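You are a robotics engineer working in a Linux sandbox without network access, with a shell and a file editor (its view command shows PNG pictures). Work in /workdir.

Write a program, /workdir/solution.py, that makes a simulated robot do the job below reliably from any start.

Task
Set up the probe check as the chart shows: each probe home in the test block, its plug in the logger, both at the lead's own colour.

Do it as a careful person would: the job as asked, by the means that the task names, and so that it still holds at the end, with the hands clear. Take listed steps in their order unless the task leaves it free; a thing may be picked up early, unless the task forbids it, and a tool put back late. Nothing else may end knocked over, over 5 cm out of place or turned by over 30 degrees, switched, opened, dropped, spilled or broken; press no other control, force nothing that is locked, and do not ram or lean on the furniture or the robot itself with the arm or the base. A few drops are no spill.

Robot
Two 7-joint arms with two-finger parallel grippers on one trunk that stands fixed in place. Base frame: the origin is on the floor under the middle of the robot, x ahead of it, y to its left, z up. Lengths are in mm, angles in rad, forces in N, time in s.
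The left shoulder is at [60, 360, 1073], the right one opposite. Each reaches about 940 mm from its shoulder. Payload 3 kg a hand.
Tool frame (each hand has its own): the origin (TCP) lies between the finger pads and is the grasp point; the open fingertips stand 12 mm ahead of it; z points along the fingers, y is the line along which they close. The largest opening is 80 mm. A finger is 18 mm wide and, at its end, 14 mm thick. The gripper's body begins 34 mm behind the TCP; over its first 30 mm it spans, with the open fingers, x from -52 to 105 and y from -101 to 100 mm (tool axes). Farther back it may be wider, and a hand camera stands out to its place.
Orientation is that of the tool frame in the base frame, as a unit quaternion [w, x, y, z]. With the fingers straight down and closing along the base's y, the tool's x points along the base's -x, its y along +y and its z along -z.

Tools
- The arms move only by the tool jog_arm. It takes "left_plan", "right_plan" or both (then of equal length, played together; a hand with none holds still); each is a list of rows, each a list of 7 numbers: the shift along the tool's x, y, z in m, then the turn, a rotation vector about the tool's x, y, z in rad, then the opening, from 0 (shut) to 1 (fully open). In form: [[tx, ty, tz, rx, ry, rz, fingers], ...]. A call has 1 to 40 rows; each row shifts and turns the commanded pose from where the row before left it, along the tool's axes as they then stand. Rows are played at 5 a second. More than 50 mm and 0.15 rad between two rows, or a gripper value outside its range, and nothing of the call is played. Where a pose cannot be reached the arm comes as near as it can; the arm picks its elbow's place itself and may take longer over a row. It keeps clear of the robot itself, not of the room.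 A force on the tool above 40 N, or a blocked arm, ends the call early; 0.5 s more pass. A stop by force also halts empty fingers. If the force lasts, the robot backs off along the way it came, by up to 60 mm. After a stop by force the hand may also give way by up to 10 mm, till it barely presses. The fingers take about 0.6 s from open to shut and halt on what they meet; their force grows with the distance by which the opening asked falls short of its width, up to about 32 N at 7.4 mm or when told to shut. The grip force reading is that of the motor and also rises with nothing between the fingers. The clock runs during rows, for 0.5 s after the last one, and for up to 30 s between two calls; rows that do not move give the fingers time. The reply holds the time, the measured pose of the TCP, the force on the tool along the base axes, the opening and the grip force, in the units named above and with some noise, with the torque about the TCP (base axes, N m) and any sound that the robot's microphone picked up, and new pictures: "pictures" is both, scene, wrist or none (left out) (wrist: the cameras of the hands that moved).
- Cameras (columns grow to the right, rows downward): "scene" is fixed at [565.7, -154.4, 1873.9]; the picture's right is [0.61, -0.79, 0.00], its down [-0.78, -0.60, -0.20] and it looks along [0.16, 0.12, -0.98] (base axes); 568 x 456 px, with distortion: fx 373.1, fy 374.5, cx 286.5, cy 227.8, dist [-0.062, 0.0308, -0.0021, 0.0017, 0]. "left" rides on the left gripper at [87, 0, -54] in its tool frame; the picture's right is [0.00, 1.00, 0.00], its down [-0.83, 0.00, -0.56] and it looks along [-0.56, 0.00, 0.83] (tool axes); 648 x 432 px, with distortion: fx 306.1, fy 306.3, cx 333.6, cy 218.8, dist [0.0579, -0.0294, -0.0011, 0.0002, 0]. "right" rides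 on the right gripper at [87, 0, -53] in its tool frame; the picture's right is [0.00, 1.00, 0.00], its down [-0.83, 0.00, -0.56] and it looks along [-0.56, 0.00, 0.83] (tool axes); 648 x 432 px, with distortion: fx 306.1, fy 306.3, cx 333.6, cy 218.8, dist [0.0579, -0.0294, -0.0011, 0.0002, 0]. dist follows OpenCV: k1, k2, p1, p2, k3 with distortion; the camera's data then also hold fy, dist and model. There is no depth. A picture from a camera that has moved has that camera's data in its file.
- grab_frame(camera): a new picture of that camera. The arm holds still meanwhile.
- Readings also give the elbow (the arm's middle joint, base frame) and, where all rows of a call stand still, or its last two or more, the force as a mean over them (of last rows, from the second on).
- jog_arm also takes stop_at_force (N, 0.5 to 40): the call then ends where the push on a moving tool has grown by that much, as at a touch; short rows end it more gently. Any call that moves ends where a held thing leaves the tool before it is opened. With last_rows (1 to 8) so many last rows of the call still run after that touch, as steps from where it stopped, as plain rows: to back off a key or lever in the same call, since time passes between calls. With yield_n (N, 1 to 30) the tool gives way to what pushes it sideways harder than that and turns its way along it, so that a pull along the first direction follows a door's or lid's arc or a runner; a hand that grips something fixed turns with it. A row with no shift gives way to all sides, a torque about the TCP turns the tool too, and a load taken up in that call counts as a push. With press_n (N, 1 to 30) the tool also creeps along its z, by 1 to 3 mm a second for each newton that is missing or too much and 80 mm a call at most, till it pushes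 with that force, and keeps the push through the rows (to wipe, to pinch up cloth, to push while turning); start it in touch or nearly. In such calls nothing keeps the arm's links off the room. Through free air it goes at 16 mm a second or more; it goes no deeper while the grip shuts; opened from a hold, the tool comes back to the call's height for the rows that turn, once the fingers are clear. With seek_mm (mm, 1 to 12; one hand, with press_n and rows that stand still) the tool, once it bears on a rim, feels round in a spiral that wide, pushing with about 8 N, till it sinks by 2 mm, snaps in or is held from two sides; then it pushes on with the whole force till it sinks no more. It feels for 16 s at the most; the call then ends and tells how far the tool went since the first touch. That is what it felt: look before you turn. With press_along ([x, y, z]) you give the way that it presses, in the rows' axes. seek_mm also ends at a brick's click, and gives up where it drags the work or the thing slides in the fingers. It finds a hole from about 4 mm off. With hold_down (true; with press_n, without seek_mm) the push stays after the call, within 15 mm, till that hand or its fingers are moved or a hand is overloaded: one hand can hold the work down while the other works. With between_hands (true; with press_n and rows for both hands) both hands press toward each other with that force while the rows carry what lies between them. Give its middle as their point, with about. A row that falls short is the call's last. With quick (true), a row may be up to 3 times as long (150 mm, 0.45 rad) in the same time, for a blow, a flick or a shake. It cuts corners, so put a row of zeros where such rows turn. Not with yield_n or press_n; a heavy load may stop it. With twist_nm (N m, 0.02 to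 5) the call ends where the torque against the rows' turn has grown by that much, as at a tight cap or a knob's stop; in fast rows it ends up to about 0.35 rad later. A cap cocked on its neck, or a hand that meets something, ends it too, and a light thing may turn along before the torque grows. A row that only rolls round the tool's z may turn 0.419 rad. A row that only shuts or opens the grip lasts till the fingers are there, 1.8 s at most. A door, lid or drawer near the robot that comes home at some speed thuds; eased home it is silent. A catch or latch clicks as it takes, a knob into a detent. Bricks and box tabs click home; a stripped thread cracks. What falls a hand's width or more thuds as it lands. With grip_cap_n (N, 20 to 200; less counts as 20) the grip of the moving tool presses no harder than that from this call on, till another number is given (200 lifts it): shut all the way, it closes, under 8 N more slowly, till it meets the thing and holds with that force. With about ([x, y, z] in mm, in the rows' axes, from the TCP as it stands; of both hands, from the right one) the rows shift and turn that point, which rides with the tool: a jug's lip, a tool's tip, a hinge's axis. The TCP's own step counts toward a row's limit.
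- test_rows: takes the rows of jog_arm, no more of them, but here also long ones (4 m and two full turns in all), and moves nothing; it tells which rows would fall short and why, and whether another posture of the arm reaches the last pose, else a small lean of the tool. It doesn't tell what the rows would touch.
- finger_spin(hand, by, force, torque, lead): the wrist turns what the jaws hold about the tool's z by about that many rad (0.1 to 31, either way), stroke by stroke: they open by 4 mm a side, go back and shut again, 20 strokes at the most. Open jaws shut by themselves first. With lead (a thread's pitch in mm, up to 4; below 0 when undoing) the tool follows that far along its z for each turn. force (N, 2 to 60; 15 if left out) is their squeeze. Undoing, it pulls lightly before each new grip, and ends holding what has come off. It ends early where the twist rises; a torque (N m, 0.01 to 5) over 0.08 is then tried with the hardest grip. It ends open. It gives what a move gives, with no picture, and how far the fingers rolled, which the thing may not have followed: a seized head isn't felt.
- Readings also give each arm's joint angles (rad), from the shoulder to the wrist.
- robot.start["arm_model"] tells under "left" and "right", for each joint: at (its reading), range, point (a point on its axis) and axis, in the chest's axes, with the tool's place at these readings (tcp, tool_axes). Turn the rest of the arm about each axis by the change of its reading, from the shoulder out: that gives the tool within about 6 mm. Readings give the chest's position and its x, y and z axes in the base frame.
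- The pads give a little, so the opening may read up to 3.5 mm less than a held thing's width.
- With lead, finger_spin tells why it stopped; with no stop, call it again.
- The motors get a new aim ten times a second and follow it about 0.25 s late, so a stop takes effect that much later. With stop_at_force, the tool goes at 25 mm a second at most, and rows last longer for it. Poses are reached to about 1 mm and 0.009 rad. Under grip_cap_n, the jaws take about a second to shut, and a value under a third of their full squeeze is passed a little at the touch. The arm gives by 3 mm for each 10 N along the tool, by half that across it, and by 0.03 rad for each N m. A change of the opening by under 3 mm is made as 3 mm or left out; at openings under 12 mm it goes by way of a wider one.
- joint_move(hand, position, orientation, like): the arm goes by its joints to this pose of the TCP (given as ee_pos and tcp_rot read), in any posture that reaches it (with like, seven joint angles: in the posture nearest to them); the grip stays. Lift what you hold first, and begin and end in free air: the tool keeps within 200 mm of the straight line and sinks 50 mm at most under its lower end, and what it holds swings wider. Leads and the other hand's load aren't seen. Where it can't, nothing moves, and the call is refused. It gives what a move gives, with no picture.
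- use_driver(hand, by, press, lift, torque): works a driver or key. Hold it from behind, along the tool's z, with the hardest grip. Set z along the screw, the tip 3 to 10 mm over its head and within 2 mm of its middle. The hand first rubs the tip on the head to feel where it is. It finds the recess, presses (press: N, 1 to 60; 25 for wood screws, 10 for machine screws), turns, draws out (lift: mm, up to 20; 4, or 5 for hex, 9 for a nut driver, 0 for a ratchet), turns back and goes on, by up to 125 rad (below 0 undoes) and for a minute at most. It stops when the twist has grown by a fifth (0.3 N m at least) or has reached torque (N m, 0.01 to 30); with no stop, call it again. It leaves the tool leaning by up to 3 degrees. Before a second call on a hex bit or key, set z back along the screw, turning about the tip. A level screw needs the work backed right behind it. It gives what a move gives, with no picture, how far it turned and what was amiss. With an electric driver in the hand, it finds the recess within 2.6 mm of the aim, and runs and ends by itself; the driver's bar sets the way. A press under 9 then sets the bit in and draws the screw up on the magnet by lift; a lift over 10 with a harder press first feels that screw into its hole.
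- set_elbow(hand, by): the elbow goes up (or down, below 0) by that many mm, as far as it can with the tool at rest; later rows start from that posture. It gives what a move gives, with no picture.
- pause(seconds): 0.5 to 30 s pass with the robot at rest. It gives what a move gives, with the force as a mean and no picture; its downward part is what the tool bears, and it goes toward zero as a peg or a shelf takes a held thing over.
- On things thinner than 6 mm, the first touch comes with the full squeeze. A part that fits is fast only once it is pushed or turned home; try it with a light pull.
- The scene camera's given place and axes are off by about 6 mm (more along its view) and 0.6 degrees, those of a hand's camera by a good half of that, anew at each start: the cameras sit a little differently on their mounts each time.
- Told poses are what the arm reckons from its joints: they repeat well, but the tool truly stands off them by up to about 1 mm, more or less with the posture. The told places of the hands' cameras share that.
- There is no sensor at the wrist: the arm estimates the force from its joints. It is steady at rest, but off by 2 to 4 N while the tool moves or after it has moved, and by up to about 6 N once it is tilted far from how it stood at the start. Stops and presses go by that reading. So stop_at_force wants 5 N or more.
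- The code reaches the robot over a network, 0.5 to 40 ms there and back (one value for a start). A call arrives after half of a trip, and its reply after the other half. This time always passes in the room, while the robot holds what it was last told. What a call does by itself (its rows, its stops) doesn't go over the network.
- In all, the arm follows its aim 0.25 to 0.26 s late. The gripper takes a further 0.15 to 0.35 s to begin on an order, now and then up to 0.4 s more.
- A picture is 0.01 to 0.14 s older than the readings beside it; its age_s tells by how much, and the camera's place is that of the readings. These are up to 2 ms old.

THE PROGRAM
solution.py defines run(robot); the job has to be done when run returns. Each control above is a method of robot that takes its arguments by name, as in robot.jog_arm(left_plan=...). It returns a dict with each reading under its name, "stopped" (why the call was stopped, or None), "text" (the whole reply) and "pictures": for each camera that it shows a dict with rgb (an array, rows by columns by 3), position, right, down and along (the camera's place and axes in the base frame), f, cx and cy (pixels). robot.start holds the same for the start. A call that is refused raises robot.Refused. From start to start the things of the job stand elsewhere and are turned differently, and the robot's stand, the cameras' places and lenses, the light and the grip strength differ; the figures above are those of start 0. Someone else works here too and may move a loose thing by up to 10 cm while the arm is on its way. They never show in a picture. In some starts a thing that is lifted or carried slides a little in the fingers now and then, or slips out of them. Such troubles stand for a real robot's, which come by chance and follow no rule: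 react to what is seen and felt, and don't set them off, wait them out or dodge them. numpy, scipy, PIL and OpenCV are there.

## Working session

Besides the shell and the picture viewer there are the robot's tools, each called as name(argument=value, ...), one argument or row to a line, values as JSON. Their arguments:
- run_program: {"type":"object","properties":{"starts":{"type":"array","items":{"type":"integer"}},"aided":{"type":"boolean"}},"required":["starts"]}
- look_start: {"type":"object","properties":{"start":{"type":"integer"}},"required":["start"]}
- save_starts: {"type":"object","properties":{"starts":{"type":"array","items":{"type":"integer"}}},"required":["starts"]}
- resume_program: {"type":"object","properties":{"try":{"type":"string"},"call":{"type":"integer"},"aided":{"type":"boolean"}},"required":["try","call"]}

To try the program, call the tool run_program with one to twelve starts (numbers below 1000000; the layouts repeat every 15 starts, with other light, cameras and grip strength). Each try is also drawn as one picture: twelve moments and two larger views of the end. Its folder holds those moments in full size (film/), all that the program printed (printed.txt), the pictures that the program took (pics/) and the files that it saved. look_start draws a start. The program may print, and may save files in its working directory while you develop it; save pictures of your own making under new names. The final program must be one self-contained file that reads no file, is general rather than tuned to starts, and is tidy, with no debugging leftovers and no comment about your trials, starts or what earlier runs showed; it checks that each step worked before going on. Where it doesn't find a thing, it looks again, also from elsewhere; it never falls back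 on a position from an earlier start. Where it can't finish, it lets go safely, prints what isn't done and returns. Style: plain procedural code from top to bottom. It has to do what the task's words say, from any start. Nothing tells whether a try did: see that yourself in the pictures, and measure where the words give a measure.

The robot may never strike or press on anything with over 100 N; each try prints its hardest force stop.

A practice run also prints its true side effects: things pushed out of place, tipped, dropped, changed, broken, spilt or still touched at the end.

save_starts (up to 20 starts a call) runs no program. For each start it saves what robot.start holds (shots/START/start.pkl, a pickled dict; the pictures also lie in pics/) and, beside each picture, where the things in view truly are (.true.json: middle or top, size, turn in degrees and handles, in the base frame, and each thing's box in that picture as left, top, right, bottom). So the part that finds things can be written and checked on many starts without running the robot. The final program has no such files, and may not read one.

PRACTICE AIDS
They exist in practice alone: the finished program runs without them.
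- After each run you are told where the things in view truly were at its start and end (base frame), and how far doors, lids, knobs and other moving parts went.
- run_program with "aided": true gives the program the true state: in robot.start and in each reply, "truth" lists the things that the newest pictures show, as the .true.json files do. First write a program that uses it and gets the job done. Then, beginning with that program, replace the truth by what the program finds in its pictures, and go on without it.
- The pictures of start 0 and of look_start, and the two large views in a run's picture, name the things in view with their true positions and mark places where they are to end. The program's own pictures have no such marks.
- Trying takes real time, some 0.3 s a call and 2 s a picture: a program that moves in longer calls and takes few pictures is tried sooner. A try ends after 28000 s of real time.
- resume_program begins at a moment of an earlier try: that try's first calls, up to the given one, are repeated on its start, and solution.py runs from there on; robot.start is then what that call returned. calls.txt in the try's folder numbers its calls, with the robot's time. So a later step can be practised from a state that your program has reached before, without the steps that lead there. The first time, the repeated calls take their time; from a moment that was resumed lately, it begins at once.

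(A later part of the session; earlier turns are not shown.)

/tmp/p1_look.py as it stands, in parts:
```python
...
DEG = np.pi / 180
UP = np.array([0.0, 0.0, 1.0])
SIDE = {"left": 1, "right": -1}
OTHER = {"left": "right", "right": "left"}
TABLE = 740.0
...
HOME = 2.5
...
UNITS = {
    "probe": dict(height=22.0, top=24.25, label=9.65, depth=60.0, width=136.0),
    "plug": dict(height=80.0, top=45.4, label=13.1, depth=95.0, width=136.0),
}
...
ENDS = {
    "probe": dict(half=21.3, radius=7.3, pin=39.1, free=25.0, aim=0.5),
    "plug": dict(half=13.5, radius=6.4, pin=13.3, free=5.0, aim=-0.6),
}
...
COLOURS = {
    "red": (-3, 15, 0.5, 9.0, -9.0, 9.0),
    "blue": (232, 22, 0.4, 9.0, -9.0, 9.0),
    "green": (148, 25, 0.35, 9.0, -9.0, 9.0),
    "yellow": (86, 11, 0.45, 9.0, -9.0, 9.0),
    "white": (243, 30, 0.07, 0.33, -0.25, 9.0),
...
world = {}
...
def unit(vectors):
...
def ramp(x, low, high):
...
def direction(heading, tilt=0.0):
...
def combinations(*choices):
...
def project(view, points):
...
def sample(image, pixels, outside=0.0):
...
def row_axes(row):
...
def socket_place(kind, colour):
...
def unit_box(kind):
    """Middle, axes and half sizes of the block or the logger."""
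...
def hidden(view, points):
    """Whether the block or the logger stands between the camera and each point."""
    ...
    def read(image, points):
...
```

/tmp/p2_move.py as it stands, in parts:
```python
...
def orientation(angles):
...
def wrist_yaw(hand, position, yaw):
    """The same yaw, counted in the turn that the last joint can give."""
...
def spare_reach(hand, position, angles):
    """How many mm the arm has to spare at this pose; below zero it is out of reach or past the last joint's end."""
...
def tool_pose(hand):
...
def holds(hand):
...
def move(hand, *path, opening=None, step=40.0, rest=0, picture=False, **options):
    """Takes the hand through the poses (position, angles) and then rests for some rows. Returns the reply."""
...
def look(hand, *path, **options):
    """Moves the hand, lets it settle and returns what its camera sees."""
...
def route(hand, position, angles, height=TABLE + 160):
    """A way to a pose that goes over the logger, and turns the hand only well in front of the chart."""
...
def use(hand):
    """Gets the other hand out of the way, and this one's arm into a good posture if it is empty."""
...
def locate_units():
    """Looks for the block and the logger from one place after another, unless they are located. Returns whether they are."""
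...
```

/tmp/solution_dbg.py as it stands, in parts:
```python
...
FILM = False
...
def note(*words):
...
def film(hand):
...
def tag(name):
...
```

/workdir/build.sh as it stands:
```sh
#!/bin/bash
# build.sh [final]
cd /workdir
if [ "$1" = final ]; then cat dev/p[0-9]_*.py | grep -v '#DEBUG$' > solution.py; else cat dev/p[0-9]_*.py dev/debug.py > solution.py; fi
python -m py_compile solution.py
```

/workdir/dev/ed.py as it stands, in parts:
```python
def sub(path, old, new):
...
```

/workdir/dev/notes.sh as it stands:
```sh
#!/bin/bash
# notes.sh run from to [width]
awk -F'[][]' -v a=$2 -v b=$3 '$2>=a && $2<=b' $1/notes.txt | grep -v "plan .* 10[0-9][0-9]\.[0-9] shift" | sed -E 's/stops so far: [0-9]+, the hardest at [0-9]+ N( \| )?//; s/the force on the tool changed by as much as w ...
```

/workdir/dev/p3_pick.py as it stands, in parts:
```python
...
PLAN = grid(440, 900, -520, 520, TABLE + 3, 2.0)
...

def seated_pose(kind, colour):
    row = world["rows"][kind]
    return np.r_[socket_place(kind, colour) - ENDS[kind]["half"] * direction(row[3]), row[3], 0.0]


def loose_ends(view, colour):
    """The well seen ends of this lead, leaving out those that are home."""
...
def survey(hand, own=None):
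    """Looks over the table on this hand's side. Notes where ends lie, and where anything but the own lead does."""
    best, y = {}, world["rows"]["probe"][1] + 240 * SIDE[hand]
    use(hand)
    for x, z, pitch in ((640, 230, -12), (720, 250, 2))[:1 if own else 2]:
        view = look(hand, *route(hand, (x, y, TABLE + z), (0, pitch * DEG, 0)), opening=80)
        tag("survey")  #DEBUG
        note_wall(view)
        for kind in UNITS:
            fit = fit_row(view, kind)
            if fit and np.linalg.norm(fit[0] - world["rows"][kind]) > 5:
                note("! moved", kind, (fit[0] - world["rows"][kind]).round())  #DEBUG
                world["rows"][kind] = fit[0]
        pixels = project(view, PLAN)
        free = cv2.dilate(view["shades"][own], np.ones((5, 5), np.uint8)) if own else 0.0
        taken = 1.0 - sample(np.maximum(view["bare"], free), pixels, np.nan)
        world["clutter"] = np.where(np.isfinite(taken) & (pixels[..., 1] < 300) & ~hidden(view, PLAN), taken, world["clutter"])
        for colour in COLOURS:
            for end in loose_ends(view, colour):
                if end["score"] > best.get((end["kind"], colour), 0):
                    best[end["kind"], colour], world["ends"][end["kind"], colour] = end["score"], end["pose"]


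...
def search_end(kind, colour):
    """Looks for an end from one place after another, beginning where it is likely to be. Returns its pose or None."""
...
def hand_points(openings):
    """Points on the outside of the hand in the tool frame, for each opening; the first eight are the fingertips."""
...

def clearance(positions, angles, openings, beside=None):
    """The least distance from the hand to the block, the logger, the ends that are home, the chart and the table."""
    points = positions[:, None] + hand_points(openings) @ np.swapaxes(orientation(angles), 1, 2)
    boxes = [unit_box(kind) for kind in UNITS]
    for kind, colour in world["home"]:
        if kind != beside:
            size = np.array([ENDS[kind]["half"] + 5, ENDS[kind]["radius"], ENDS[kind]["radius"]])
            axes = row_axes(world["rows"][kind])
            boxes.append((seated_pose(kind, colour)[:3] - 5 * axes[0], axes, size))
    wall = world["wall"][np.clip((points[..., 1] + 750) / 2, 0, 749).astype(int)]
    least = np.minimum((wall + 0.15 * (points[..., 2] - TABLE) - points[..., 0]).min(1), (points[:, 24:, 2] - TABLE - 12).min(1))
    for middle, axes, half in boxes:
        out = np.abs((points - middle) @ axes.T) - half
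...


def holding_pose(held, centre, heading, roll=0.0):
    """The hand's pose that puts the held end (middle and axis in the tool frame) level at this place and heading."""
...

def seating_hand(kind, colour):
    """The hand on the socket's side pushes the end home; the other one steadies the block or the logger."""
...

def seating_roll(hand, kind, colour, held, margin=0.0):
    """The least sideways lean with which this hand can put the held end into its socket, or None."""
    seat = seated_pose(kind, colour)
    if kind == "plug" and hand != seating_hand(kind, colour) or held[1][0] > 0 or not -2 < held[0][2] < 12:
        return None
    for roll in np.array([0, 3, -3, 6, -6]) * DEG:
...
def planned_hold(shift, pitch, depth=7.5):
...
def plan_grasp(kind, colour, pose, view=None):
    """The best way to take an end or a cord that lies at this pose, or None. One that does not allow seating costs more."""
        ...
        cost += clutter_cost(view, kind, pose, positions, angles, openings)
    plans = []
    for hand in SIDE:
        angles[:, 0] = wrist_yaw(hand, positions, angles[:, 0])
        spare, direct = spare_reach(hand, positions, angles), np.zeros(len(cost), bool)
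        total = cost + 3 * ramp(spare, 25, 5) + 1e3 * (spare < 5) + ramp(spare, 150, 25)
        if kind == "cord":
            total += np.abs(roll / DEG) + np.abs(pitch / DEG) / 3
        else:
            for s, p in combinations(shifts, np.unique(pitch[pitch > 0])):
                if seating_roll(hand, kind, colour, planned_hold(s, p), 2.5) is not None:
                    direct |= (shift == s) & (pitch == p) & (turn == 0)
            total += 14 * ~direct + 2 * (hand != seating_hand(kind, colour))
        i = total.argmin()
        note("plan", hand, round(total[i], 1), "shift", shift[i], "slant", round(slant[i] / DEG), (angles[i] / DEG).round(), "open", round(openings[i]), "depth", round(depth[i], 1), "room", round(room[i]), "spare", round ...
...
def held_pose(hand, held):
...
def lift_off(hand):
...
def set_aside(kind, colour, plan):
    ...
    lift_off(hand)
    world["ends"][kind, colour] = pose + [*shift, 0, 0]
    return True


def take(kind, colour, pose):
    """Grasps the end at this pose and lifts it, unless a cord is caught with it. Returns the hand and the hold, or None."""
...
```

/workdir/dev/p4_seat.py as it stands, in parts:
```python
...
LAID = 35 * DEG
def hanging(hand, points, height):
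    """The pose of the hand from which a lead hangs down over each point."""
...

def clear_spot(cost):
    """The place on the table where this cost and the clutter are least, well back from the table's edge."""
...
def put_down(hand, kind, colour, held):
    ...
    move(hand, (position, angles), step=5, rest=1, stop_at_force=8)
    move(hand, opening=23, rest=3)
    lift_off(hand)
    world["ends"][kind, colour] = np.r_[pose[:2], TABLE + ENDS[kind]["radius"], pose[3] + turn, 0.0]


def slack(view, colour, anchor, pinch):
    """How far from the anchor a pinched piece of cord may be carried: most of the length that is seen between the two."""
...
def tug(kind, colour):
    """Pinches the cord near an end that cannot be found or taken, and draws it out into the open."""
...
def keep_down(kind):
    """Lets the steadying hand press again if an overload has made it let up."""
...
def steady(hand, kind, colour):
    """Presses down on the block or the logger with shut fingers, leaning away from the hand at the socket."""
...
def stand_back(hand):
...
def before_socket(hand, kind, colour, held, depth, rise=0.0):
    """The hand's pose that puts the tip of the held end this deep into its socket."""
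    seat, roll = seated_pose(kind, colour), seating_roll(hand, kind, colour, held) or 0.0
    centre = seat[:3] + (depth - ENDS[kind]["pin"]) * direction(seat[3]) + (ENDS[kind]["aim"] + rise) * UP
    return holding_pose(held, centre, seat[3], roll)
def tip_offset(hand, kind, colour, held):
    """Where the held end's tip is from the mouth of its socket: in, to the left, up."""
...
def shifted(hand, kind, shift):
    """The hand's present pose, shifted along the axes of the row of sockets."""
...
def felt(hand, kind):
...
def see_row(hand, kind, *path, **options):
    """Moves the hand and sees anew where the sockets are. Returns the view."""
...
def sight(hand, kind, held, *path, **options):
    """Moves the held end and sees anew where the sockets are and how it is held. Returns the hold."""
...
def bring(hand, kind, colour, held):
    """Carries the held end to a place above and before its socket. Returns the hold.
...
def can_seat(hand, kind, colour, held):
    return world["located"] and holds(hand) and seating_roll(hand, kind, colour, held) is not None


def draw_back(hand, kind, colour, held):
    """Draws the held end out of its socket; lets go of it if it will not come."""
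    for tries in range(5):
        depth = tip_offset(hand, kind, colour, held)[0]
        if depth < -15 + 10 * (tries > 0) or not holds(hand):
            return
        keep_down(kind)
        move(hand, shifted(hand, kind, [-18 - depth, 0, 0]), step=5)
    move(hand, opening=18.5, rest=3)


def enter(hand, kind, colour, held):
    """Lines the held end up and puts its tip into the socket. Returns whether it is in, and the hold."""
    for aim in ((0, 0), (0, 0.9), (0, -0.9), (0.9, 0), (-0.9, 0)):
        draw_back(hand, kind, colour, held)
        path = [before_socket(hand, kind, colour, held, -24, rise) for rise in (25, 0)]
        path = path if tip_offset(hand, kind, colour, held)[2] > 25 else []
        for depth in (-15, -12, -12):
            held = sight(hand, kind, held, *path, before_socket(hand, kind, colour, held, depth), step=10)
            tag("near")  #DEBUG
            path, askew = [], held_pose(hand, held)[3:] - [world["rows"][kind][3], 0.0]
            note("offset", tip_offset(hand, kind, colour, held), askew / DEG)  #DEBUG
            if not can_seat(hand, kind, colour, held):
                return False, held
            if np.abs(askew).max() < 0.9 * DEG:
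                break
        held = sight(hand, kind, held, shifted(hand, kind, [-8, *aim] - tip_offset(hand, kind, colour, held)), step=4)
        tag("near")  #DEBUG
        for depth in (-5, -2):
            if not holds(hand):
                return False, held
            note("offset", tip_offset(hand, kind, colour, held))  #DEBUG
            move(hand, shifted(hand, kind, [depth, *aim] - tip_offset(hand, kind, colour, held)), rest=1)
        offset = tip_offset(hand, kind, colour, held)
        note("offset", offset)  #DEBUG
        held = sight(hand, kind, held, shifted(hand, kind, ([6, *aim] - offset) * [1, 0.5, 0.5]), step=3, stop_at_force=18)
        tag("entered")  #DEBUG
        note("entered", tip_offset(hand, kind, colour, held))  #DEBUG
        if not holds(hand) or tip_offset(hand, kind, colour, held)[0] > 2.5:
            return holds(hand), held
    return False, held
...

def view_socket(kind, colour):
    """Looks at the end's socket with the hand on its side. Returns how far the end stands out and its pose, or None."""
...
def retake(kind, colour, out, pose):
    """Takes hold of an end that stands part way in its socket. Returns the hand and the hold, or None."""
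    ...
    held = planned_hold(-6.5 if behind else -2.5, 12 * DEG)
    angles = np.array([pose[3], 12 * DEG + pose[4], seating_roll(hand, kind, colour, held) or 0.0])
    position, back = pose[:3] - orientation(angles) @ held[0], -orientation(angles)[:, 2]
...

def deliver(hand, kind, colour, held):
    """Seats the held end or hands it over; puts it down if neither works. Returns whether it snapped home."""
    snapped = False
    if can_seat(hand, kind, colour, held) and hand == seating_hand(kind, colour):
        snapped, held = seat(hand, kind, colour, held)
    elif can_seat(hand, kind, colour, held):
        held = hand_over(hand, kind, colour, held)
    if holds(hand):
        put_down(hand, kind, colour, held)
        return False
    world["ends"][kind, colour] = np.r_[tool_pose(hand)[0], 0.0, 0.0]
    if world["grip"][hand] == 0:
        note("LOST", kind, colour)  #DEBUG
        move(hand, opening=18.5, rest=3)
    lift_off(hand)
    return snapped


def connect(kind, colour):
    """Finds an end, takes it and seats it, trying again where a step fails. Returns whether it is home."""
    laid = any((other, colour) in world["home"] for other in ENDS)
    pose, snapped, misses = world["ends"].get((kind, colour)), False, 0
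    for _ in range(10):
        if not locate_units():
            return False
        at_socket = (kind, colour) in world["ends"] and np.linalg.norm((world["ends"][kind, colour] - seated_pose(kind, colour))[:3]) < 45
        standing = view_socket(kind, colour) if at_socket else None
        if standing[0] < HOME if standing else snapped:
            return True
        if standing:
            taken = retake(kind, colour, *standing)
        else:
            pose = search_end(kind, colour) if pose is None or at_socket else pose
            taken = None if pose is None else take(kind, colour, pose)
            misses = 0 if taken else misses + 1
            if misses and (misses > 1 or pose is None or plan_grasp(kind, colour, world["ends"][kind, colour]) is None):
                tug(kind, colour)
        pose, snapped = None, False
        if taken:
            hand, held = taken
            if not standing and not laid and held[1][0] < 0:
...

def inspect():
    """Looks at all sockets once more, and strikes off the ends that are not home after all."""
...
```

```bash
cd /workdir && cat > dev/t_peak.py <<'E'
import sys,re,numpy as np
for run in sys.argv[1:]:
    out={'probe':[],'plug':[]}
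    for l in open(run+'/notes.txt'):
        if '=====' in l: kind=l.split()[2]; col=l.split()[3][:2] if len(l.split())>3 else ''
        if ' entered ' in l: fs=[];trip=0
        m=re.search(r' F \[([^\]]*)\]',l)
        if m and 'fs' in dir():
            fs.append(float(m.group(1).split(',')[0])); trip+='40 N' in l
        if ' pushed ' in l: out[kind].append(f"{-min(fs):.0f}"+'!'*trip)
    print(run[-7:],' '.join(out['probe']),'|',' '.join(out['plug']))
E
python dev/t_peak.py runs/024* runs/019*; dev/notes.sh runs/024_start75 652 700 170 | grep -v "offset\|row \|plan"
```

```text
start61 12!!!!!!!! 13!!!!!!!!!!! 12!!!!!!!!!!! 9!!!!!!!!!! 13!!!!!!!!!!! 14!!!!!!!!!!! 14!!!!!!!!!! 12!!!!!!!!!!! | 15!!!!! 16!!!!! 16!!!!! 15!!!!! 15!!!!! 16!!!!! 14!!!!! 15!!!!!
start62 10 13 11 | 
start63 14 12 11 14 16! 13!!!!!!!!!!! 13!!!!!!!!!!!! 10!!!!!!!!!!! | 11!!!!! 15!!!!! 15!!!!! 13!!!!! 12!!!!! 14!!!!! 14!!!!! 11!!!!!
start66 7 13 10 12 12 7!!!!!!!!!!! 9!!!!!!!!!!! 12!!!!!!!!!!! | 14!!!!! 10!!!!! 9!!!!! 13!!!!! 14!!!!! 10!!!!! 14!!!!! 12!!!!!
start67 14 10 10 10 13 10 11 10 | 14 14 14 14 13 12 16 14
start68 12 | 
start70 12 13 13 10 10 12 12 10 | 14 15 14 9 13 13 18 14
start71 10 11 9 11 10 11 8 8 | 16 14!!!!! 11!!!!! 13!!!!! 14!!!!! 15!!!!! 14!!!!! 14!!!!!
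start72 8 13 11 10 9 20 11 11 | 15 13 11 16 15 14 14 12
start73 12 12 12 15 12 10 13 10 | 11 13 13 13 15 13 14 12
start74 10 8 11 11 10 9 11 12 | 12 13 13 12 14 14 14 15
start75 14 13 14 13 13 9 12!!!!!!!!!!! 9!!!!!!!!!! | 16!!!!! 14!!!!! 14!!!!! 15!!!!! 14!!!!! 14!!!!! 14!!!!! 13!!!!!
start41 6 10!!!!!!!!!!! 11!!!!!!!!!!! 11!!!!!!!!!!! 11!!!!!!!!!!! 10!!!!!!!!!!! 8!!!!!!!!!!! 9!!!!!!!!!!! | 12!!!!! 14!!!!! 11!!!!! 13!!!!! 14!!!!! 12!!!!! 12!!!!! 15!!!!!
start46 12 11 9 11 18 10 11 13 | 12 12 14 13 13 11 12 13
start47 10 12 10 12 11 11 9 11 | 14 12 12 12 12 10 12 12
start48 9 7 7 11 10 12 6 9 | 14 9 7 12 10 11 10 11
start51 10 12 11 | 
start53 11 18!!!!!!!!! 11!!!!!!!!!!!! 10!!!!!!!!!!! 12!!!!!!!!!!! 11!!!!!!!!!!! 12!!!!!!!!!! 11!!!!!!!!!!! | 15!!!!! 16!!!!! 12!!!!! 14!!!!! 13!!!!! 15!!!!! 15!!!!! 16!!!!!
start57 13 12 9!!!!!!!!!!! 11!!!!!!!!!!! 7!!!!!!!!!!! 14!!!!!!!!!!! 13!!!!!!!!!!! 14!!!!!!!!!!! | 14!!!!! 13!!!!! 16!!!!! 9!!!!! 11!!!! 12!!!!! 16!!!!! 16!!!!!
start59 17!!!!!!!!!!! 10!!!!!!!!!!! 15!!!!!!!!!!! 11!!!!!!!!!!! 12!!!!!!!!!!! 13!!!!!!!!!!! 13!!!!!!!!!!!! 11!!!!!!!!!! | 13!!!!! 11!!!! 14!!!!! 14!!!!! 11!!!!! 14!!!!! 14!!!!! 13!!!!!
[652] r 1573.6 [726.2 -85.7 882.5] [2.2 11.7 -0.1] err [0.2 -0.1 -0.1] F [0.1, 2.5, -3.1] o 49.6 
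[652] in socket purple plug -0.5 [0. 0.] [742.98 -84.85 821.06] 0.87
[652] ===== plug yellow 1573.6
[653] r 1581.1 [388.6 -448.9 1028.8] [-0.1 0.3 0.3] err [-1.4 1.1 -1.2] F [0.4, 3.7, -3.4] o 49.6 
[654] l 1584.4 [577.3 172.6 837.1] [41.5 12. 0.2] err [-1.1 0.2 -0.7] F [0.2, -1.5, 1.8] o 30.0 
[654] hover [597.99 187.56 746.4 0.78 0.]
[654] crowd 92.0 True
[655] l 1590.3 [585.8 175.4 813.4] [44.9 11.9 0.] err [-0.3 -0.4 0.1] F [1.4, -0.6, 0.1] o 23.0 
[656] l 1591.6 [591.5 181.3 775.3] [44.4 11.9 0.1] err [-0.2 -0.1 -0.8] F [1.2, 0.1, 2.1] o 23.0 
[657] l 1593.3 [595.2 184.7 756.6] [44.4 11.9 -0.3] err [0.2 0.1 2.] F [1.7, -2.6, 3.8] o 23.2 
[658] l 1595.1 [594.8 185. 756.4] [44.4 11.9 -0.3] err F [1.2, -1.3, 3.6] o 11.5 
[659] l 1597.2 [592.1 182.3 815.2] [44.4 11.9 -0.3] err [0.3 0.1 -0.8] F [-0.7, -0.7, 0.0] o 11.5 
[659] hold [-4.52 0.05 12.81] yaw 1.95 pitch 13.67 share 0.44
[660] l 1602.7 [692.6 9.5 894.4] [2.6 11.9 0.1] err [0.9 0.2 -1.1] F [-0.3, -1.5, 2.5] o 11.5 
[660] hold [-7.23 -0.92 10.74] yaw -0.12 pitch 0.09 share 0.76
[660] steady [783.91 -129.56 883.67] 142 0 28 71.70850379409524
[661] r 1607.4 [784.9 -136.3 895.1] [2. 0. 42.3] err [0.8 -0.7 1.4] F [0.3, 2.5, -2.7] o 0.0 
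[663] r 1611.0 [783.3 -129. 883.4] [1.9 0.9 43.2] err F [1.6, 5.4, 27.1] o 0.0 
[664] l 1614.5 [702.9 7.6 829.7] [2.1 0.3 0.2] err [0.8 -0.9 -0.4] F [0.4, -0.2, 1.7] H[1.5, 5.5, 27.2] o 11.5 
[664] hold [-6.28 -1.07 9.97] yaw 0.12 pitch -1.87 share 0.76
[665] l 1616.4 [699.6 8. 829.5] [2.1 0.3 0.2] err [-0.2 0.5 -0.2] F [0.3, 0.0, 2.0] H[1.6, 5.6, 27.5] o 11.5 
[666] r 1618.3 [780.8 -190.6 950.] [2. 0.2 42.9] err [-3.3 0.1 -19.] F [-0.1, 2.1, -5.0] o 0.0 
[666] spot [650. 256. 743.] 4.0
[667] r 1624.2 [389.9 -449.4 1029.8] [0. -0. 0.2] err [-0.1 0.6 -0.2] F [1.5, 2.9, -3.2] o 0.0 
[668] l 1629.6 [642. 252.3 786.1] [35. 11.8 0.] err [-0.7 0.1 0.6] F [0.8, -0.7, 1.2] o 11.5 
[670] l 1633.2 [642.9 252.4 756.8] [35. 11.8 0.] err F [0.3, -1.0, 2.9] o 22.4 
[671] l 1634.5 [634.6 246.7 805.3] [35. 11.8 0.] err [0.1 0.2 -0.4] F [0.6, -0.2, 1.2] o 22.4 
[672] l 1636.8 [659.8 255.8 940.4] [-0.4 -10. -0.1] err [-0.2 -0.2 0.4] F [0.3, -1.1, 0.4] o 22.4 
[673] l 1638.8 [659.8 255.8 940.7] [0.1 -10. -0.1] err F [0.5, -1.2, 0.0] o 79.8 
[674] l 1646.2 [631.8 243.2 837.8] [39.7 12. 0.1] err [-0.1 0.2 0.] F [0.3, -0.8, 1.6] o 29.4 
[674] hover [650.52 259.2 746.4 0.71 0.]
[674] crowd 0.0 False
[675] l 1651.5 [638.5 248.5 812.7] [40.3 12.1 -0.] err [0.7 0.1 -0.6] F [-0.3, -1.4, 1.2] o 22.4 
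[676] l 1652.8 [643.4 253.7 776.5] [40.4 11.9 0.1] err [-0.4 0.2 0.4] F [-0.3, -1.2, 0.2] o 22.4 
[677] l 1654.5 [647.4 255.8 754.7] [40.4 11.9 0.1] err [0.1 -0.6 0.1] F [-0.7, -2.4, 1.9] o 22.4 
[678] l 1656.2 [647.4 255.8 754.7] [40.4 11.9 0.1] err F [-0.7, -2.4, 1.9] o 11.5 
[679] l 1658.4 [644.1 253.5 814.2] [40.4 11.9 0.1] err [-0.2 0.4 -0.1] F [1.3, 0.2, 0.0] o 11.5 
[679] hold [-2.53 -0.53 10.11] yaw 0.06 pitch 11.66 share 1.0
[680] l 1664.6 [690.4 7. 894.] [2.3 11.9 -0.] err [0.8 -0.2 0.3] F [-1.4, -1.3, -1.6] o 11.5 
[680] hold [-2.03 -0.38 8.82] yaw 1.3 pitch 9.86 share 0.74
[680] steady [784.09 -129.72 883.42] 142 0 28 71.45802088807272
[681] r 1669.6 [784.5 -136.1 893.] [2. -0.1 42.7] err [0.2 -0.4 -0.4] F [0.2, 2.9, -3.9] o 0.0 
[683] r 1673.5 [783.8 -130.3 883.4] [1.9 0.9 42.9] err F [5.6, 4.7, 25.1] o 0.0 
[684] l 1676.4 [705.6 7.9 827.2] [0.5 9.9 0.1] err [-0.4 -0. -0.2] F [-0.2, -0.7, 0.2] H[5.3, 4.6, 25.1] o 11.5 
[684] hold [-2.37 -0.76 9.96] yaw 0.11 pitch 11.48 share 0.96
[685] l 1679.7 [708.6 8.1 828.] [2. 11.4 -0.2] err [0.6 -0.2 -0.3] F [0.7, -2.0, -0.1] H[5.2, 4.7, 25.0] o 11.5 
[685] hold [-2.53 -0.86 11.51] yaw -0.43 pitch 15.35 share 0.83
[686] l 1682.3 [707.2 8.9 829.9] [2.5 15.3 0.] err [0.6 0.4 0.5] F [0.1, -1.8, -1.3] H[5.2, 4.8, 25.0] o 11.5 
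[686] hold [-2.03 -0.73 9.69] yaw 0.03 pitch 11.43 share 0.96
[687] l 1684.9 [711.5 8.1 826.] [2.5 15.3 0.] err [-0.3 -0.2 -0.1] F [-0.8, -1.2, 0.0] H[5.1, 4.6, 25.1] o 11.5 
[687] hold [-1.85 -0.92 9.68] yaw -0.04 pitch 11.38 share 0.96
[688] l 1687.1 [714.7 8.6 825.3] [2.5 15.3 0.] err [-0.1 0.2 -0.7] F [-0.2, -0.7, 0.6] H[5.1, 4.6, 24.7] o 11.5 
[689] l 1688.0 [717.8 8.5 826.5] [2.5 15.3 0.] err [-0. -0. 0.5] F [-0.6, -1.6, 0.5] H[4.9, 4.5, 25.1] o 11.5 
[690] l 1689.7 [724.5 8.7 826.1] [2.5 15.2 0.] err [-1.3 -0.1 -0.2] F [-3.6, -1.7, 0.6] H[5.1, 4.5, 24.9] o 11.5 
[690] hold [-2.65 -0.86 9.66] yaw -0.05 pitch 11.47 share 1.0
[690] entered [5.03 -0.08 -0.03]
[691] l 1691.5 [724.5 8.7 826.2] [2.5 15.1 0.] err [0. 0. -1.6] F [-2.8, -2.3, -1.1] H[4.9, 4.5, 25.0] o 11.5 
[692] l 1692.5 [727.5 8.8 826.3] [2.5 15.1 0.] err [0. -0. 0.1] F [-3.4, -3.3, -1.0] H[5.0, 4.4, 25.1] o 11.5 
[693] l 1693.4 [728. 8.9 826.1] [2.5 15.1 0.2] err [-2.5 0.1 -0.2] F [-11.1, -0.6, 0.9] H[5.6, 4.7, 24.5] o 11.5 
[694] l 1694.3 [729.2 8.8 826.2] [2.6 15. 0.2] err [-1.8 -0.2 0.1] F [-19.9, 1.7, 2.2] H[6.2, 4.6, 24.2] o 11.5 
[696] r 1697.2 [783.7 -130.5 883.9] [1.6 1.5 43.] err F [4.5, 5.8, 26.2] o 0.0 
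[697] l 1698.1 [732.2 9.5 826.2] [2.5 14.7 0.4] err [-2.9 -0.1 -0.2] F [-8.5, 1.0, 2.2] H[5.2, 6.0, 25.8] o 11.5 
[698] l 1699.0 [732.2 9.4 826.3] [2.4 14.5 0.5] err [-3. -0.3 0.1] F [-17.7, 3.4, 5.6] H[6.0, 6.1, 25.3] o 11.5 
[699] l 1700.0 [733.1 9.4 826.3] [2.3 14.1 0.6] err [-2.1 -0.5 -0.5] F [-24.3, 4.5, 5.0] H[6.0, 6.2, 25.3] o 11.5 
[700] l 1700.9 [736.3 9.9 825.9] [2.2 14.1 0.6] err [0.2 -0.2 -0.8] F [-22.8, 4.2, 4.8] H[4.6, 6.2, 26.1] o 11.5 
```

```bash
cd /workdir && mkdir -p dev/old7 && cp dev/p[1-4]_*.py dev/old7/ && cat dev/ed.py && cat > /tmp/e1.py <<'E'
exec(open('dev/ed.py').read())
# clutter noting
sub(p3,'''        pixels = project(view, PLAN)
        free = cv2.dilate(view["shades"][own], np.ones((5, 5), np.uint8)) if own else 0.0
        taken = 1.0 - sample(np.maximum(view["bare"], free), pixels, np.nan)
        world["clutter"] = np.where(np.isfinite(taken) & (pixels[..., 1] < 300) & ~hidden(view, PLAN), taken, world["clutter"])
''','')
sub(p3,'''        for colour in COLOURS:
            for end in loose_ends(view, colour):
                if end["score"] > best''','''        note_clutter(view, own)
        for colour in COLOURS:
            for end in loose_ends(view, colour):
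                if end["score"] > best''')
sub(p3,'''def seated_pose(kind, colour):''','''def note_clutter(view, own):
    """Records where anything but the own lead lies on the table."""
    pixels = project(view, PLAN)
    free = cv2.dilate(view["shades"][own], np.ones((5, 5), np.uint8)) if own else 0.0
    taken = 1.0 - sample(np.maximum(view["bare"], free), pixels, np.nan)
    world["clutter"] = np.where(np.isfinite(taken) & (pixels[..., 1] < 300) & ~hidden(view, PLAN), taken, world["clutter"])


def seated_pose(kind, colour):''')
s=open(p3).read()
a=s.index('def clearance('); b=s.index('def holding_pose(')
s=s[:a]+'''def obstacle_distance(points, beside=None):
    """How far each point is from the block, the logger, the chart and the ends that are home, but for one kind of them."""
    boxes = [unit_box(kind) for kind in UNITS]
    for kind, colour in world["home"]:
        if kind != beside:
            size = np.array([ENDS[kind]["half"] + 5, ENDS[kind]["radius"], ENDS[kind]["radius"]])
            axes = row_axes(world["rows"][kind])
            boxes.append((seated_pose(kind, colour)[:3] - 5 * axes[0], axes, size))
    least = world["wall"][np.clip((points[..., 1] + 750) / 2, 0, 749).astype(int)] + 0.15 * (points[..., 2] - TABLE) - points[..., 0]
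    for middle, axes, half in boxes:
        out = np.abs((points - middle) @ axes.T) - half
        least = np.minimum(least, np.linalg.norm(np.maximum(out, 0), axis=-1) + np.minimum(out.max(-1), 0))
    return least


def clearance(positions, angles, openings, beside=None):
    """The least distance from the hand to the obstacles, and from its body to the table."""
    points = positions[:, None] + hand_points(openings) @ np.swapaxes(orientation(angles), 1, 2)
    return np.minimum(obstacle_distance(points, beside).min(1), points[:, 24:, 2].min(1) - TABLE - 12)


'''+s[b:]
open(p3,'w').write(s)
sub(p3,'''def seating_roll(hand, kind, colour, held, margin=0.0):
    """The least sideways lean with which this hand can put the held end into its socket, or None."""
    seat = seated_pose(kind, colour)
    if kind == "plug" and hand != seating_hand(kind, colour) or held[1][0] > 0 or not -2 < held[0][2] < 12:
''','''def seating_roll(kind, colour, held, margin=0.0):
    """The least sideways lean with which the seating hand can put an end that is held so into its socket, or None."""
    hand, seat = seating_hand(kind, colour), seated_pose(kind, colour)
    if held[1][0] > 0 or not -2 < held[0][2] < 15:
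''')
sub(p3,'''    plans = []
    for hand in SIDE:
        angles[:, 0] = wrist_yaw(hand, positions, angles[:, 0])
        spare, direct = spare_reach(hand, positions, angles), np.zeros(len(cost), bool)
        total = cost + 3 * ramp(spare, 25, 5) + 1e3 * (spare < 5) + ramp(spare, 150, 25)
        if kind == "cord":
            total += np.abs(roll / DEG) + np.abs(pitch / DEG) / 3
        else:
            for s, p in combinations(shifts, np.unique(pitch[pitch > 0])):
                if seating_roll(hand, kind, colour, planned_hold(s, p), 2.5) is not None:
                    direct |= (shift == s) & (pitch == p) & (turn == 0)
            total += 14 * ~direct + 2 * (hand != seating_hand(kind, colour))
''','''    plans, direct = [], np.zeros(len(cost), bool)
    if kind == "cord":
        cost += np.abs(roll / DEG) + np.abs(pitch / DEG) / 3
    else:
        for s, p in combinations(shifts, np.unique(pitch[pitch > 0])):
            if seating_roll(kind, colour, planned_hold(s, p), 2.5) is not None:
                direct |= (shift == s) & (pitch == p) & (turn == 0)
        cost += 14 * ~direct
    for hand in SIDE:
        angles[:, 0] = wrist_yaw(hand, positions, angles[:, 0])
        spare = spare_reach(hand, positions, angles)
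        total = cost + 3 * ramp(spare, 25, 5) + 1e3 * (spare < 5) + ramp(spare, 150, 25)
        if kind != "cord" and hand != seating_hand(kind, colour):
            total += 3 if kind == "probe" else 16
''')
sub(p4,'seating_roll(hand, kind, colour, held) or 0.0\n    centre','seating_roll(kind, colour, held) or 0.0\n    centre')
sub(p4,'seating_roll(hand, kind, colour, held) or 0.0])','seating_roll(kind, colour, held) or 0.0])')
sub(p4,'''    return world["located"] and holds(hand) and seating_roll(hand, kind, colour, held) is not None''',
'''    return world["located"] and holds(hand) and hand == seating_hand(kind, colour) and seating_roll(kind, colour, held) is not None''')
s=open(p4).read()
a=s.index('def clear_spot('); b=s.index('def slack(')
s=s[:a]+'''def crowdedness():
    """A cost for each place on the table: for what lies about it, and for being near the table's edge."""
    taken, ahead = world["clutter"].astype(np.float32), PLAN[..., 0] - world["rows"]["probe"][0]
    thick = cv2.morphologyEx(taken, cv2.MORPH_OPEN, np.ones((4, 4), np.uint8))
    close = cv2.dilate(ramp(cv2.blur(taken, (3, 3)), 0.2, 0.4), cv2.getStructuringElement(cv2.MORPH_ELLIPSE, (15, 15)))
    cost = 12 * cv2.GaussianBlur(close, (0, 0), 6) + 15 * cv2.GaussianBlur(taken + 3 * thick, (0, 0), 12)
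    return cost + 2 * ramp(ahead, -70, -120) + 100 * (ahead < -115)


def clear_spot(cost):
    """The place on the table where this cost and the crowdedness are least."""
    cost = cost + crowdedness()
    note("spot", PLAN[np.unravel_index(cost.argmin(), cost.shape)], cost.min().round(1))  #DEBUG
    return PLAN[np.unravel_index(cost.argmin(), cost.shape)]


def waiting_ends(kind, colour):
    """The poses of the other leads' ends of this kind that are not home yet."""
    return [pose for end, pose in world["ends"].items() if end[0] == kind and end[1] != colour and end not in world["home"]]


def plug_places(colour):
    """A cost for each place for the plug: best on its socket's side, well out but within the cord's reach."""
    side, row, seat = SIDE[seating_hand("probe", colour)], world["rows"]["probe"], seated_pose("probe", colour)
    x, out, away = PLAN[..., 0] - row[0], side * (PLAN[..., 1] - row[1]), np.linalg.norm(PLAN - seat[:3] + [30, 0, 0], axis=2)
    cost = 2 * ramp(out, 220, 140) + 2 * ramp(out, 400, 100) + 8 * ramp(away + 0.25 * x, 230, 310) + 2 * ramp(away, 170, 110)
    cost += 4 * ramp(x, 10, 80) * ramp(out, 270, 200) + 100 * ((out < 60) | (away > 300))
    for probe in waiting_ends("probe", colour):
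        lead = probe[:3] - np.arange(0, 151, 50)[:, None] * direction(probe[3])
        beyond, aside, _ = np.moveaxis((PLAN - lead[:, None, None]) @ row_axes([0, 0, 0, LAID * side]).T, -1, 0)
        cost += 6 * np.max(ramp(np.abs(aside), 55, 30) * ramp(beyond, -20, 20) * ramp(beyond, 200, 160), 0)
    return cost


def probe_places(colour):
    """A cost for each place for the probe: best in front of its socket."""
    x, y, _ = np.moveaxis((PLAN - socket_place("probe", colour)) @ row_axes(world["rows"]["probe"]).T, -1, 0)
    return np.abs(y) / 40 + 3 * ramp(x, -100, -65) + 100 * ((np.abs(y) > 120) | (x > -65))


def lay_out(hand, colour):
    """Hoists the lead clear of the others by its probe and lays the plug down on its socket's side."""
    (position, angles), side = tool_pose(hand), SIDE[seating_hand("probe", colour)]
    along, beyond = direction(LAID * side), np.array([9.0, 35.0 * side, 0.0])
    spot = clear_spot(plug_places(colour) + 100 * (spare_reach(hand, *hanging(hand, PLAN + beyond, 500)) < 5))
    plug = world["ends"].get(("plug", colour), position)
    start, landing = np.array([min(plug[0], 790), plug[1]]), spot + beyond
    over = [hanging(hand, [min(start[0], 660), start[1]], 500)] if hand != seating_hand("probe", colour) else []
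    legs = [(22, 0, [([*position[:2], TABLE + 130], angles), ([min(position[0], 760), position[1], TABLE + 220], angles),
                     hanging(hand, start, 400), hanging(hand, start, 500)]),
            (20, 3, over + [hanging(hand, landing, 500)]),
            (14, 0, [hanging(hand, landing, 410), hanging(hand, landing - 90 * along, 330)]),
            (20, 0, [([*(seated_pose("probe", colour)[:2] - [80, 0]), TABLE + 150], (0, 12 * DEG, 0))])]
    for step, rest, path in legs:
        if move(hand, *path, step=step, rest=rest)["stopped"] or not holds(hand):
            return False
        if FILM: film(hand)  #DEBUG
    world["ends"]["plug", colour] = np.r_[spot[:2], TABLE + ENDS["plug"]["radius"], LAID * side, 0.0]
    return True


def resting_place(hand, kind, colour, held, cost):
    """The pose of the end, and that of the hand, that lay it where the cost is low and the seating hand can take it."""
    taker, shape, cost = seating_hand(kind, colour), ENDS[kind], (cost + crowdedness())[::3, ::3].ravel()
    order = np.argsort(cost)[:600]
    centres, options = PLAN[::3, ::3].reshape(-1, 3)[order] + (shape["radius"] - 3) * UP, []
    pitch = np.clip(np.arctan(-held[1][2] / held[1][0]), 0.0, 24 * DEG)
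    for turn in np.array([0, 15, -15, 35, -35, 60, -60, 90, -90]) * DEG:
        heading = turn + (world["rows"][kind][3] if kind == "probe" else LAID * SIDE[taker])
        angles = np.array([[wrist_yaw(hand, centres[0], heading + np.pi * (held[1][0] > 0)), pitch, 0.0]])
        positions = (centres - orientation(angles[0]) @ held[0]) * [1, 1, 0] + (TABLE + 15.5) * UP
        lying = np.minimum(spare_reach(hand, positions, angles), clearance(positions, angles, [23.0]))
        again = centres + 8 * UP, np.array([[heading, 12 * DEG, 0.0]])
        taking = np.minimum(spare_reach(taker, *again) - 15, clearance(*again, [23.0]))
        pin = centres[:, None] + np.linspace(0, shape["half"] + shape["pin"], 5)[:, None] * direction(heading) + 12 * UP
        total = cost[order] + 5 * abs(turn) + 200 * ramp(lying, 9, 0) + 50 * ramp(taking, 7, 0)
        total += 50 * ramp(obstacle_distance(pin).min(1), 10, 0)
        i = total.argmin()
        options.append((total[i], np.r_[centres[i], heading, 0.0], positions[i], angles[0]))
    note("rest", min(o[0] for o in options).round(1), min(options, key=lambda option: option[0])[1])  #DEBUG
    return min(options, key=lambda option: option[0])[1:]


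def put_down(hand, kind, colour, held):
    """Lays the held end on a clear place from which it can be taken for seating."""
    cost = probe_places(colour) if kind == "probe" else plug_places(colour)
    above = PLAN[np.unravel_index(cost.argmin(), cost.shape)] + [10, 0, 150]
    use(hand)
    note_clutter(look(hand, *route(hand, above, (0, 0, 0), TABLE + 130), step=20), colour)
    tag("above")  #DEBUG
    if not holds(hand):
        return
    pose, position, angles = resting_place(hand, kind, colour, held, cost)
    move(hand, *route(hand, position + 30 * UP, angles, TABLE + 130), step=15)
    move(hand, (position, angles), step=5, rest=1, stop_at_force=8)
    world["ends"][kind, colour] = pose
    move(hand, opening=23, rest=3)


'''+s[b:]
a=s.index('def draw_back('); b=s.index('def view_socket(')
s=s[:a]+'''def draw_back(hand, kind, colour, held):
    """Draws the held end out of its socket; lets go of it if it will not come."""
    for tries in range(4):
        depth = tip_offset(hand, kind, colour, held)[0]
        if depth < -15 + 10 * (tries > 0) or not holds(hand):
            return
        keep_down(kind)
        if move(hand, shifted(hand, kind, [-18 - depth, 0, 0]), step=5)["stopped"]:
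            see_row(hand, kind)
    move(hand, opening=18.5, rest=3)


def aim_at(hand, kind, colour, held, aim):
    """Brings the held end straight and close before its socket, by sight. Returns the hold."""
    path = [before_socket(hand, kind, colour, held, -24, rise) for rise in (25, 0)]
    path = (path if tip_offset(hand, kind, colour, held)[2] > 25 else []) + [before_socket(hand, kind, colour, held, -15)]
    close = False
    for _ in range(6):
        held = sight(hand, kind, held, *path, step=4 if close else 10)
        tag("near")  #DEBUG
        askew = np.abs(held_pose(hand, held)[3:] - [world["rows"][kind][3], 0.0]).max() / DEG
        note("offset", tip_offset(hand, kind, colour, held), askew.round(1))  #DEBUG
        if close and askew < 1.8 or not can_seat(hand, kind, colour, held):
            break
        close = askew < 0.9
        path = [shifted(hand, kind, [-8, *aim] - tip_offset(hand, kind, colour, held)) if close
                else before_socket(hand, kind, colour, held, -12)]
    return held


def enter(hand, kind, colour, held):
    """Puts the tip of the held end into its socket. Returns whether it is in, and the hold."""
    for aim in ((0, 0), (0, 0.9), (0, -0.9), (0.9, 0), (-0.9, 0)):
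        draw_back(hand, kind, colour, held)
        held = aim_at(hand, kind, colour, held, aim) if holds(hand) else held
        for depth in (-5, -2):
            if not can_seat(hand, kind, colour, held):
                return False, held
            move(hand, shifted(hand, kind, [depth, *aim] - tip_offset(hand, kind, colour, held)), rest=1)
            note("offset", tip_offset(hand, kind, colour, held))  #DEBUG
        way = ([6, *aim] - tip_offset(hand, kind, colour, held)) * [1, 0.5, 0.5]
        held = sight(hand, kind, held, shifted(hand, kind, way), step=3, stop_at_force=18)
        tag("entered")  #DEBUG
        note("entered", tip_offset(hand, kind, colour, held))  #DEBUG
        if not holds(hand) or tip_offset(hand, kind, colour, held)[0] > 2.5:
            return holds(hand), held
    return False, held


def push(hand, kind, colour, held, limit):
    """Pushes the end on up to this force, giving way sideways, while the other hand bears down. Returns whether it snapped."""
    shape, calm = ENDS[kind], felt(hand, kind) * [kind == "probe", 0.5, 0.5]
    aside = np.array([0.0, np.clip((shape["half"] + shape["pin"]) * held_pose(hand, held)[4], -2.0, 2.0)])
    nudges = [(0.0, -1.2), (0.0, 2.4), (0.9, -1.2), (-1.8, 0.0)]
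    move(hand, shifted(hand, kind, [0.0, *aside]))
    for _ in range(36):
        depth, force = tip_offset(hand, kind, colour, held)[0], felt(hand, kind) - calm
        if depth > shape["pin"] + 8 or force[0] < -limit or not holds(hand):
            break
        if depth < shape["free"] - 5.5 and force[0] < -11:
            if not nudges:
                break
            note("! catch", round(depth))  #DEBUG
            move(hand, shifted(hand, kind, [-7, 0, 0]), shifted(hand, kind, [-7, *nudges.pop(0)]), rest=1)
            continue
        keep_down(kind)
        aside = np.clip(0.12 * (force[1:] - np.clip(force[1:], -1.5, 1.5)), -0.7, 0.7)
        step = [4.5 if depth < shape["free"] - 2 else 3.0, *aside]
        if "snap" in move(hand, shifted(hand, kind, step), step=3.2, rest=1)["text"]:
            note("pushed", tip_offset(hand, kind, colour, held))  #DEBUG
            return True
    note("not snapped", tip_offset(hand, kind, colour, held))  #DEBUG
    return False


def seat(hand, kind, colour, held):
    """Pushes the held end home while the other hand steadies the unit. Returns whether it snapped, and the hold."""
    if not steady(OTHER[hand], kind, colour):
        stand_back(OTHER[hand])
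        held = sight(hand, kind, held)
        steady(OTHER[hand], kind, colour)
    snapped = tip_offset(hand, kind, colour, held)[0] > ENDS[kind]["free"] + 4 and push(hand, kind, colour, held, 22)
    for limit in (19, 22, 26):
        if snapped or not holds(hand):
            break
        entered, held = enter(hand, kind, colour, held)
        if not entered:
            break
        snapped = push(hand, kind, colour, held, limit)
        if not snapped:
            held = sight(hand, kind, held)
            tag("deep"); note("! deep", tip_offset(hand, kind, colour, held)[0].round())  #DEBUG
    if snapped:
        move(hand, opening=18.5, rest=3)
    draw_back(hand, kind, colour, held)
    stand_back(OTHER[hand])
    return snapped, held


'''+s[b:]
a=s.index('def deliver('); b=s.index('def inspect(')
s=s[:a]+'''def deliver(hand, kind, colour, held):
    """Seats the held end, or else puts it down to be taken anew. Returns whether it snapped, and where it was put."""
    snapped, put = False, None
    if can_seat(hand, kind, colour, held):
        snapped, held = seat(hand, kind, colour, held)
    if holds(hand):
        put = put_down(hand, kind, colour, held)
    world["ends"][kind, colour] = np.r_[tool_pose(hand)[0], 0.0, 0.0] if put is None else put
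    if world["grip"][hand] == 0:
        note("LOST", kind, colour)  #DEBUG
        move(hand, opening=18.5, rest=3)
    lift_off(hand)
    return snapped, put


def connect(kind, colour):
    """Finds an end, takes it and seats it, trying again where a step fails. Returns whether it is home."""
    laid = any((other, colour) in world["home"] for other in ENDS)
    pose, snapped, misses = world["ends"].get((kind, colour)), False, 0
    for _ in range(10):
        if not locate_units():
            return False
        at_socket = (kind, colour) in world["ends"] and np.linalg.norm((world["ends"][kind, colour] - seated_pose(kind, colour))[:3]) < 42
        standing = view_socket(kind, colour) if at_socket else None
        if standing[0] < HOME if standing else snapped:
            return True
        if standing:
            taken = retake(kind, colour, *standing)
        else:
            pose = search_end(kind, colour) if pose is None or at_socket else pose
            taken = None if pose is None else take(kind, colour, pose)
            misses = 0 if taken else misses + 1
            if misses and (misses > 1 or pose is None or plan_grasp(kind, colour, world["ends"][kind, colour]) is None):
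                tug(kind, colour)
        pose, snapped = None, False
        if taken:
            hand, held = taken
            if not standing and not laid and held[1][0] < 0:
                laid = lay_out(hand, colour)
            if not standing and can_seat(hand, kind, colour, held):
                held = bring(hand, kind, colour, held)
            snapped, pose = deliver(hand, kind, colour, held)
    return snapped


'''+s[b:]
open(p4,'w').write(s)
sub(p4,'''    """Lays the held end on a clear place from which it can be taken for seating."""''','''    """Lays the held end on a clear place from which it can be taken for seating. Returns its pose, or None if it is lost."""''')
sub(p4,'''    if not holds(hand):
        return
    pose, position''','''    if not holds(hand):
        return None
    pose, position''')
sub(p4,'''    world["ends"][kind, colour] = pose
    move(hand, opening=23, rest=3)
''','''    move(hand, opening=23, rest=3)
    return pose
''')
E
python /tmp/e1.py && grep -n "seating_roll\|plug_spot\|hand_over" dev/p[1-4]_*.py; cat dev/sum.py; grep -n "=====" runs/024_start6[28]/notes.txt
```

```text
def sub(path, old, new):
    s=open(path).read()
    assert s.count(old)==1, (path, old[:60], s.count(old))
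    open(path,'w').write(s.replace(old,new))
def block(path, first, last, new):
    s=open(path).read()
    i=s.index(first); j=s.index(last,i) if last else len(s)
    open(path,'w').write(s[:i]+new+s[j:])
p1,p2,p3,p4=('dev/p1_look.py','dev/p2_move.py','dev/p3_pick.py','dev/p4_seat.py')
dev/p3_pick.py:152:def seating_roll(kind, colour, held, margin=0.0):
dev/p3_pick.py:207:            if seating_roll(kind, colour, planned_hold(s, p), 2.5) is not None:
dev/p4_seat.py:205:    seat, roll = seated_pose(kind, colour), seating_roll(kind, colour, held) or 0.0
dev/p4_seat.py:262:    return world["located"] and holds(hand) and hand == seating_hand(kind, colour) and seating_roll(kind, colour, held) is not None
dev/p4_seat.py:386:    angles = np.array([pose[3], 12 * DEG + pose[4], seating_roll(kind, colour, held) or 0.0])
import sys,re,glob
for run in sys.argv[1:]:
    print('##',run)
    line='';
    for l in open(run+'/notes.txt'):
        l=re.sub(r' +',' ',l.strip()); c=l.split(']')[0][1:]
        if '=====' in l:
            if line: print(line)
            w=l.split(); line=f"{c}@{float(w[-1]):.0f} {w[2]} {w[3] if len(w)>4 else ''}:"; continue
        if '] hover' in l: line+=' h'
        elif '] spot' in l: line+=' spot'+l.split('spot')[1].replace('. ',' ').replace(' 743.]',']').replace('[ ','[').replace(' ',',').strip(',')
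        elif '] entered' in l: line+=' e'+f"{float(l.split('[')[2].split()[0]):.0f}"
        elif '] row None' in l: line+=' R?'
        elif '] hold' in l and float(l.split()[-1])<=0.6: line+=' H?'
        elif '] pushed' in l: line+=' SNAP'+f"{float(l.split('[')[2].split()[0]):.0f}"
        elif '] not snapped' in l: line+=' no'+f"{float(l.split('[')[2].split()[0]):.0f}"
        elif '] pressed' in l: line+=' P'+l.split()[2][0]+f"{float(l.split()[3]):.0f}"
        elif '] in socket' in l: line+=' o'+l.split()[5]+('?' if float(l.split()[-1])<=0.55 else '')
        elif '! posture' in l: pass
        elif '] steady' in l: line+=' st'
        elif 'LOST' in l: line+=' LOST'+c
        elif '] !' in l: line+=' '+l.split('] ')[1]
        else:
            for k,v in(('leant','LEANT'),('blocked','BLOCK'),('limit at','F40'),('thud','THUD'),('out of reach','reach'),('left the','DROP'),('slip','SLIP')):
                if k in l: line+=f' {v}{c}'
    print(line)
runs/024_start62/notes.txt:23:[19] ===== probe green 57.2
runs/024_start62/notes.txt:86:[56] ===== probe yellow 138.4
runs/024_start62/notes.txt:182:[109] ===== probe orange 250.4
runs/024_start62/notes.txt:245:[146] ===== probe purple 336.8
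runs/024_start62/notes.txt:850:[427] ===== probe brown 1106.6
runs/024_start62/notes.txt:898:[457] ===== survey  1242.6
runs/024_start62/notes.txt:906:[463] ===== check  1281.3
runs/024_start68/notes.txt:23:[19] ===== probe green 56.6
runs/024_start68/notes.txt:86:[56] ===== probe yellow 137.8
runs/024_start68/notes.txt:662:[386] ===== probe orange 901.3
runs/024_start68/notes.txt:709:[416] ===== survey  1035.7
runs/024_start68/notes.txt:716:[422] ===== check  1077.1
```

```bash
cd /workdir && sed -i 's/^PROBES_ONLY = .*/PROBES_ONLY = True/' dev/debug.py && python - <<'E'
exec(open('dev/ed.py').read())
sub('dev/sum.py',"        elif '] entered' in l:","        elif '] rest' in l: line+=' rest'+','.join(f'{float(v):.0f}' for v in re.findall(r'-?\\d+\\.?\\d*',l.split('rest')[1])[:3])\n        elif '] entered' in l:")
E
cat > dev/s.sh <<'E'
#!/bin/bash
python dev/sum.py "$@" | grep -Ev "^[0-9]+@[0-9]+ (probe [a-z]+: h spot\S+( R\?)*( rest[0-9],\S+ h)? st( R\?)* e[4-7] SNAP(39|4[0-2]) o-?[01].[05]|plug [a-z]+: h( ! swing)? st( R\?)* e[4-7] SNAP1[3-6] o-?[01].[05]|survey :|check :( o-?[012].[05]){16})$" | cut -c1-${W:-400}
E
./build.sh
```

```text
(no output)
```

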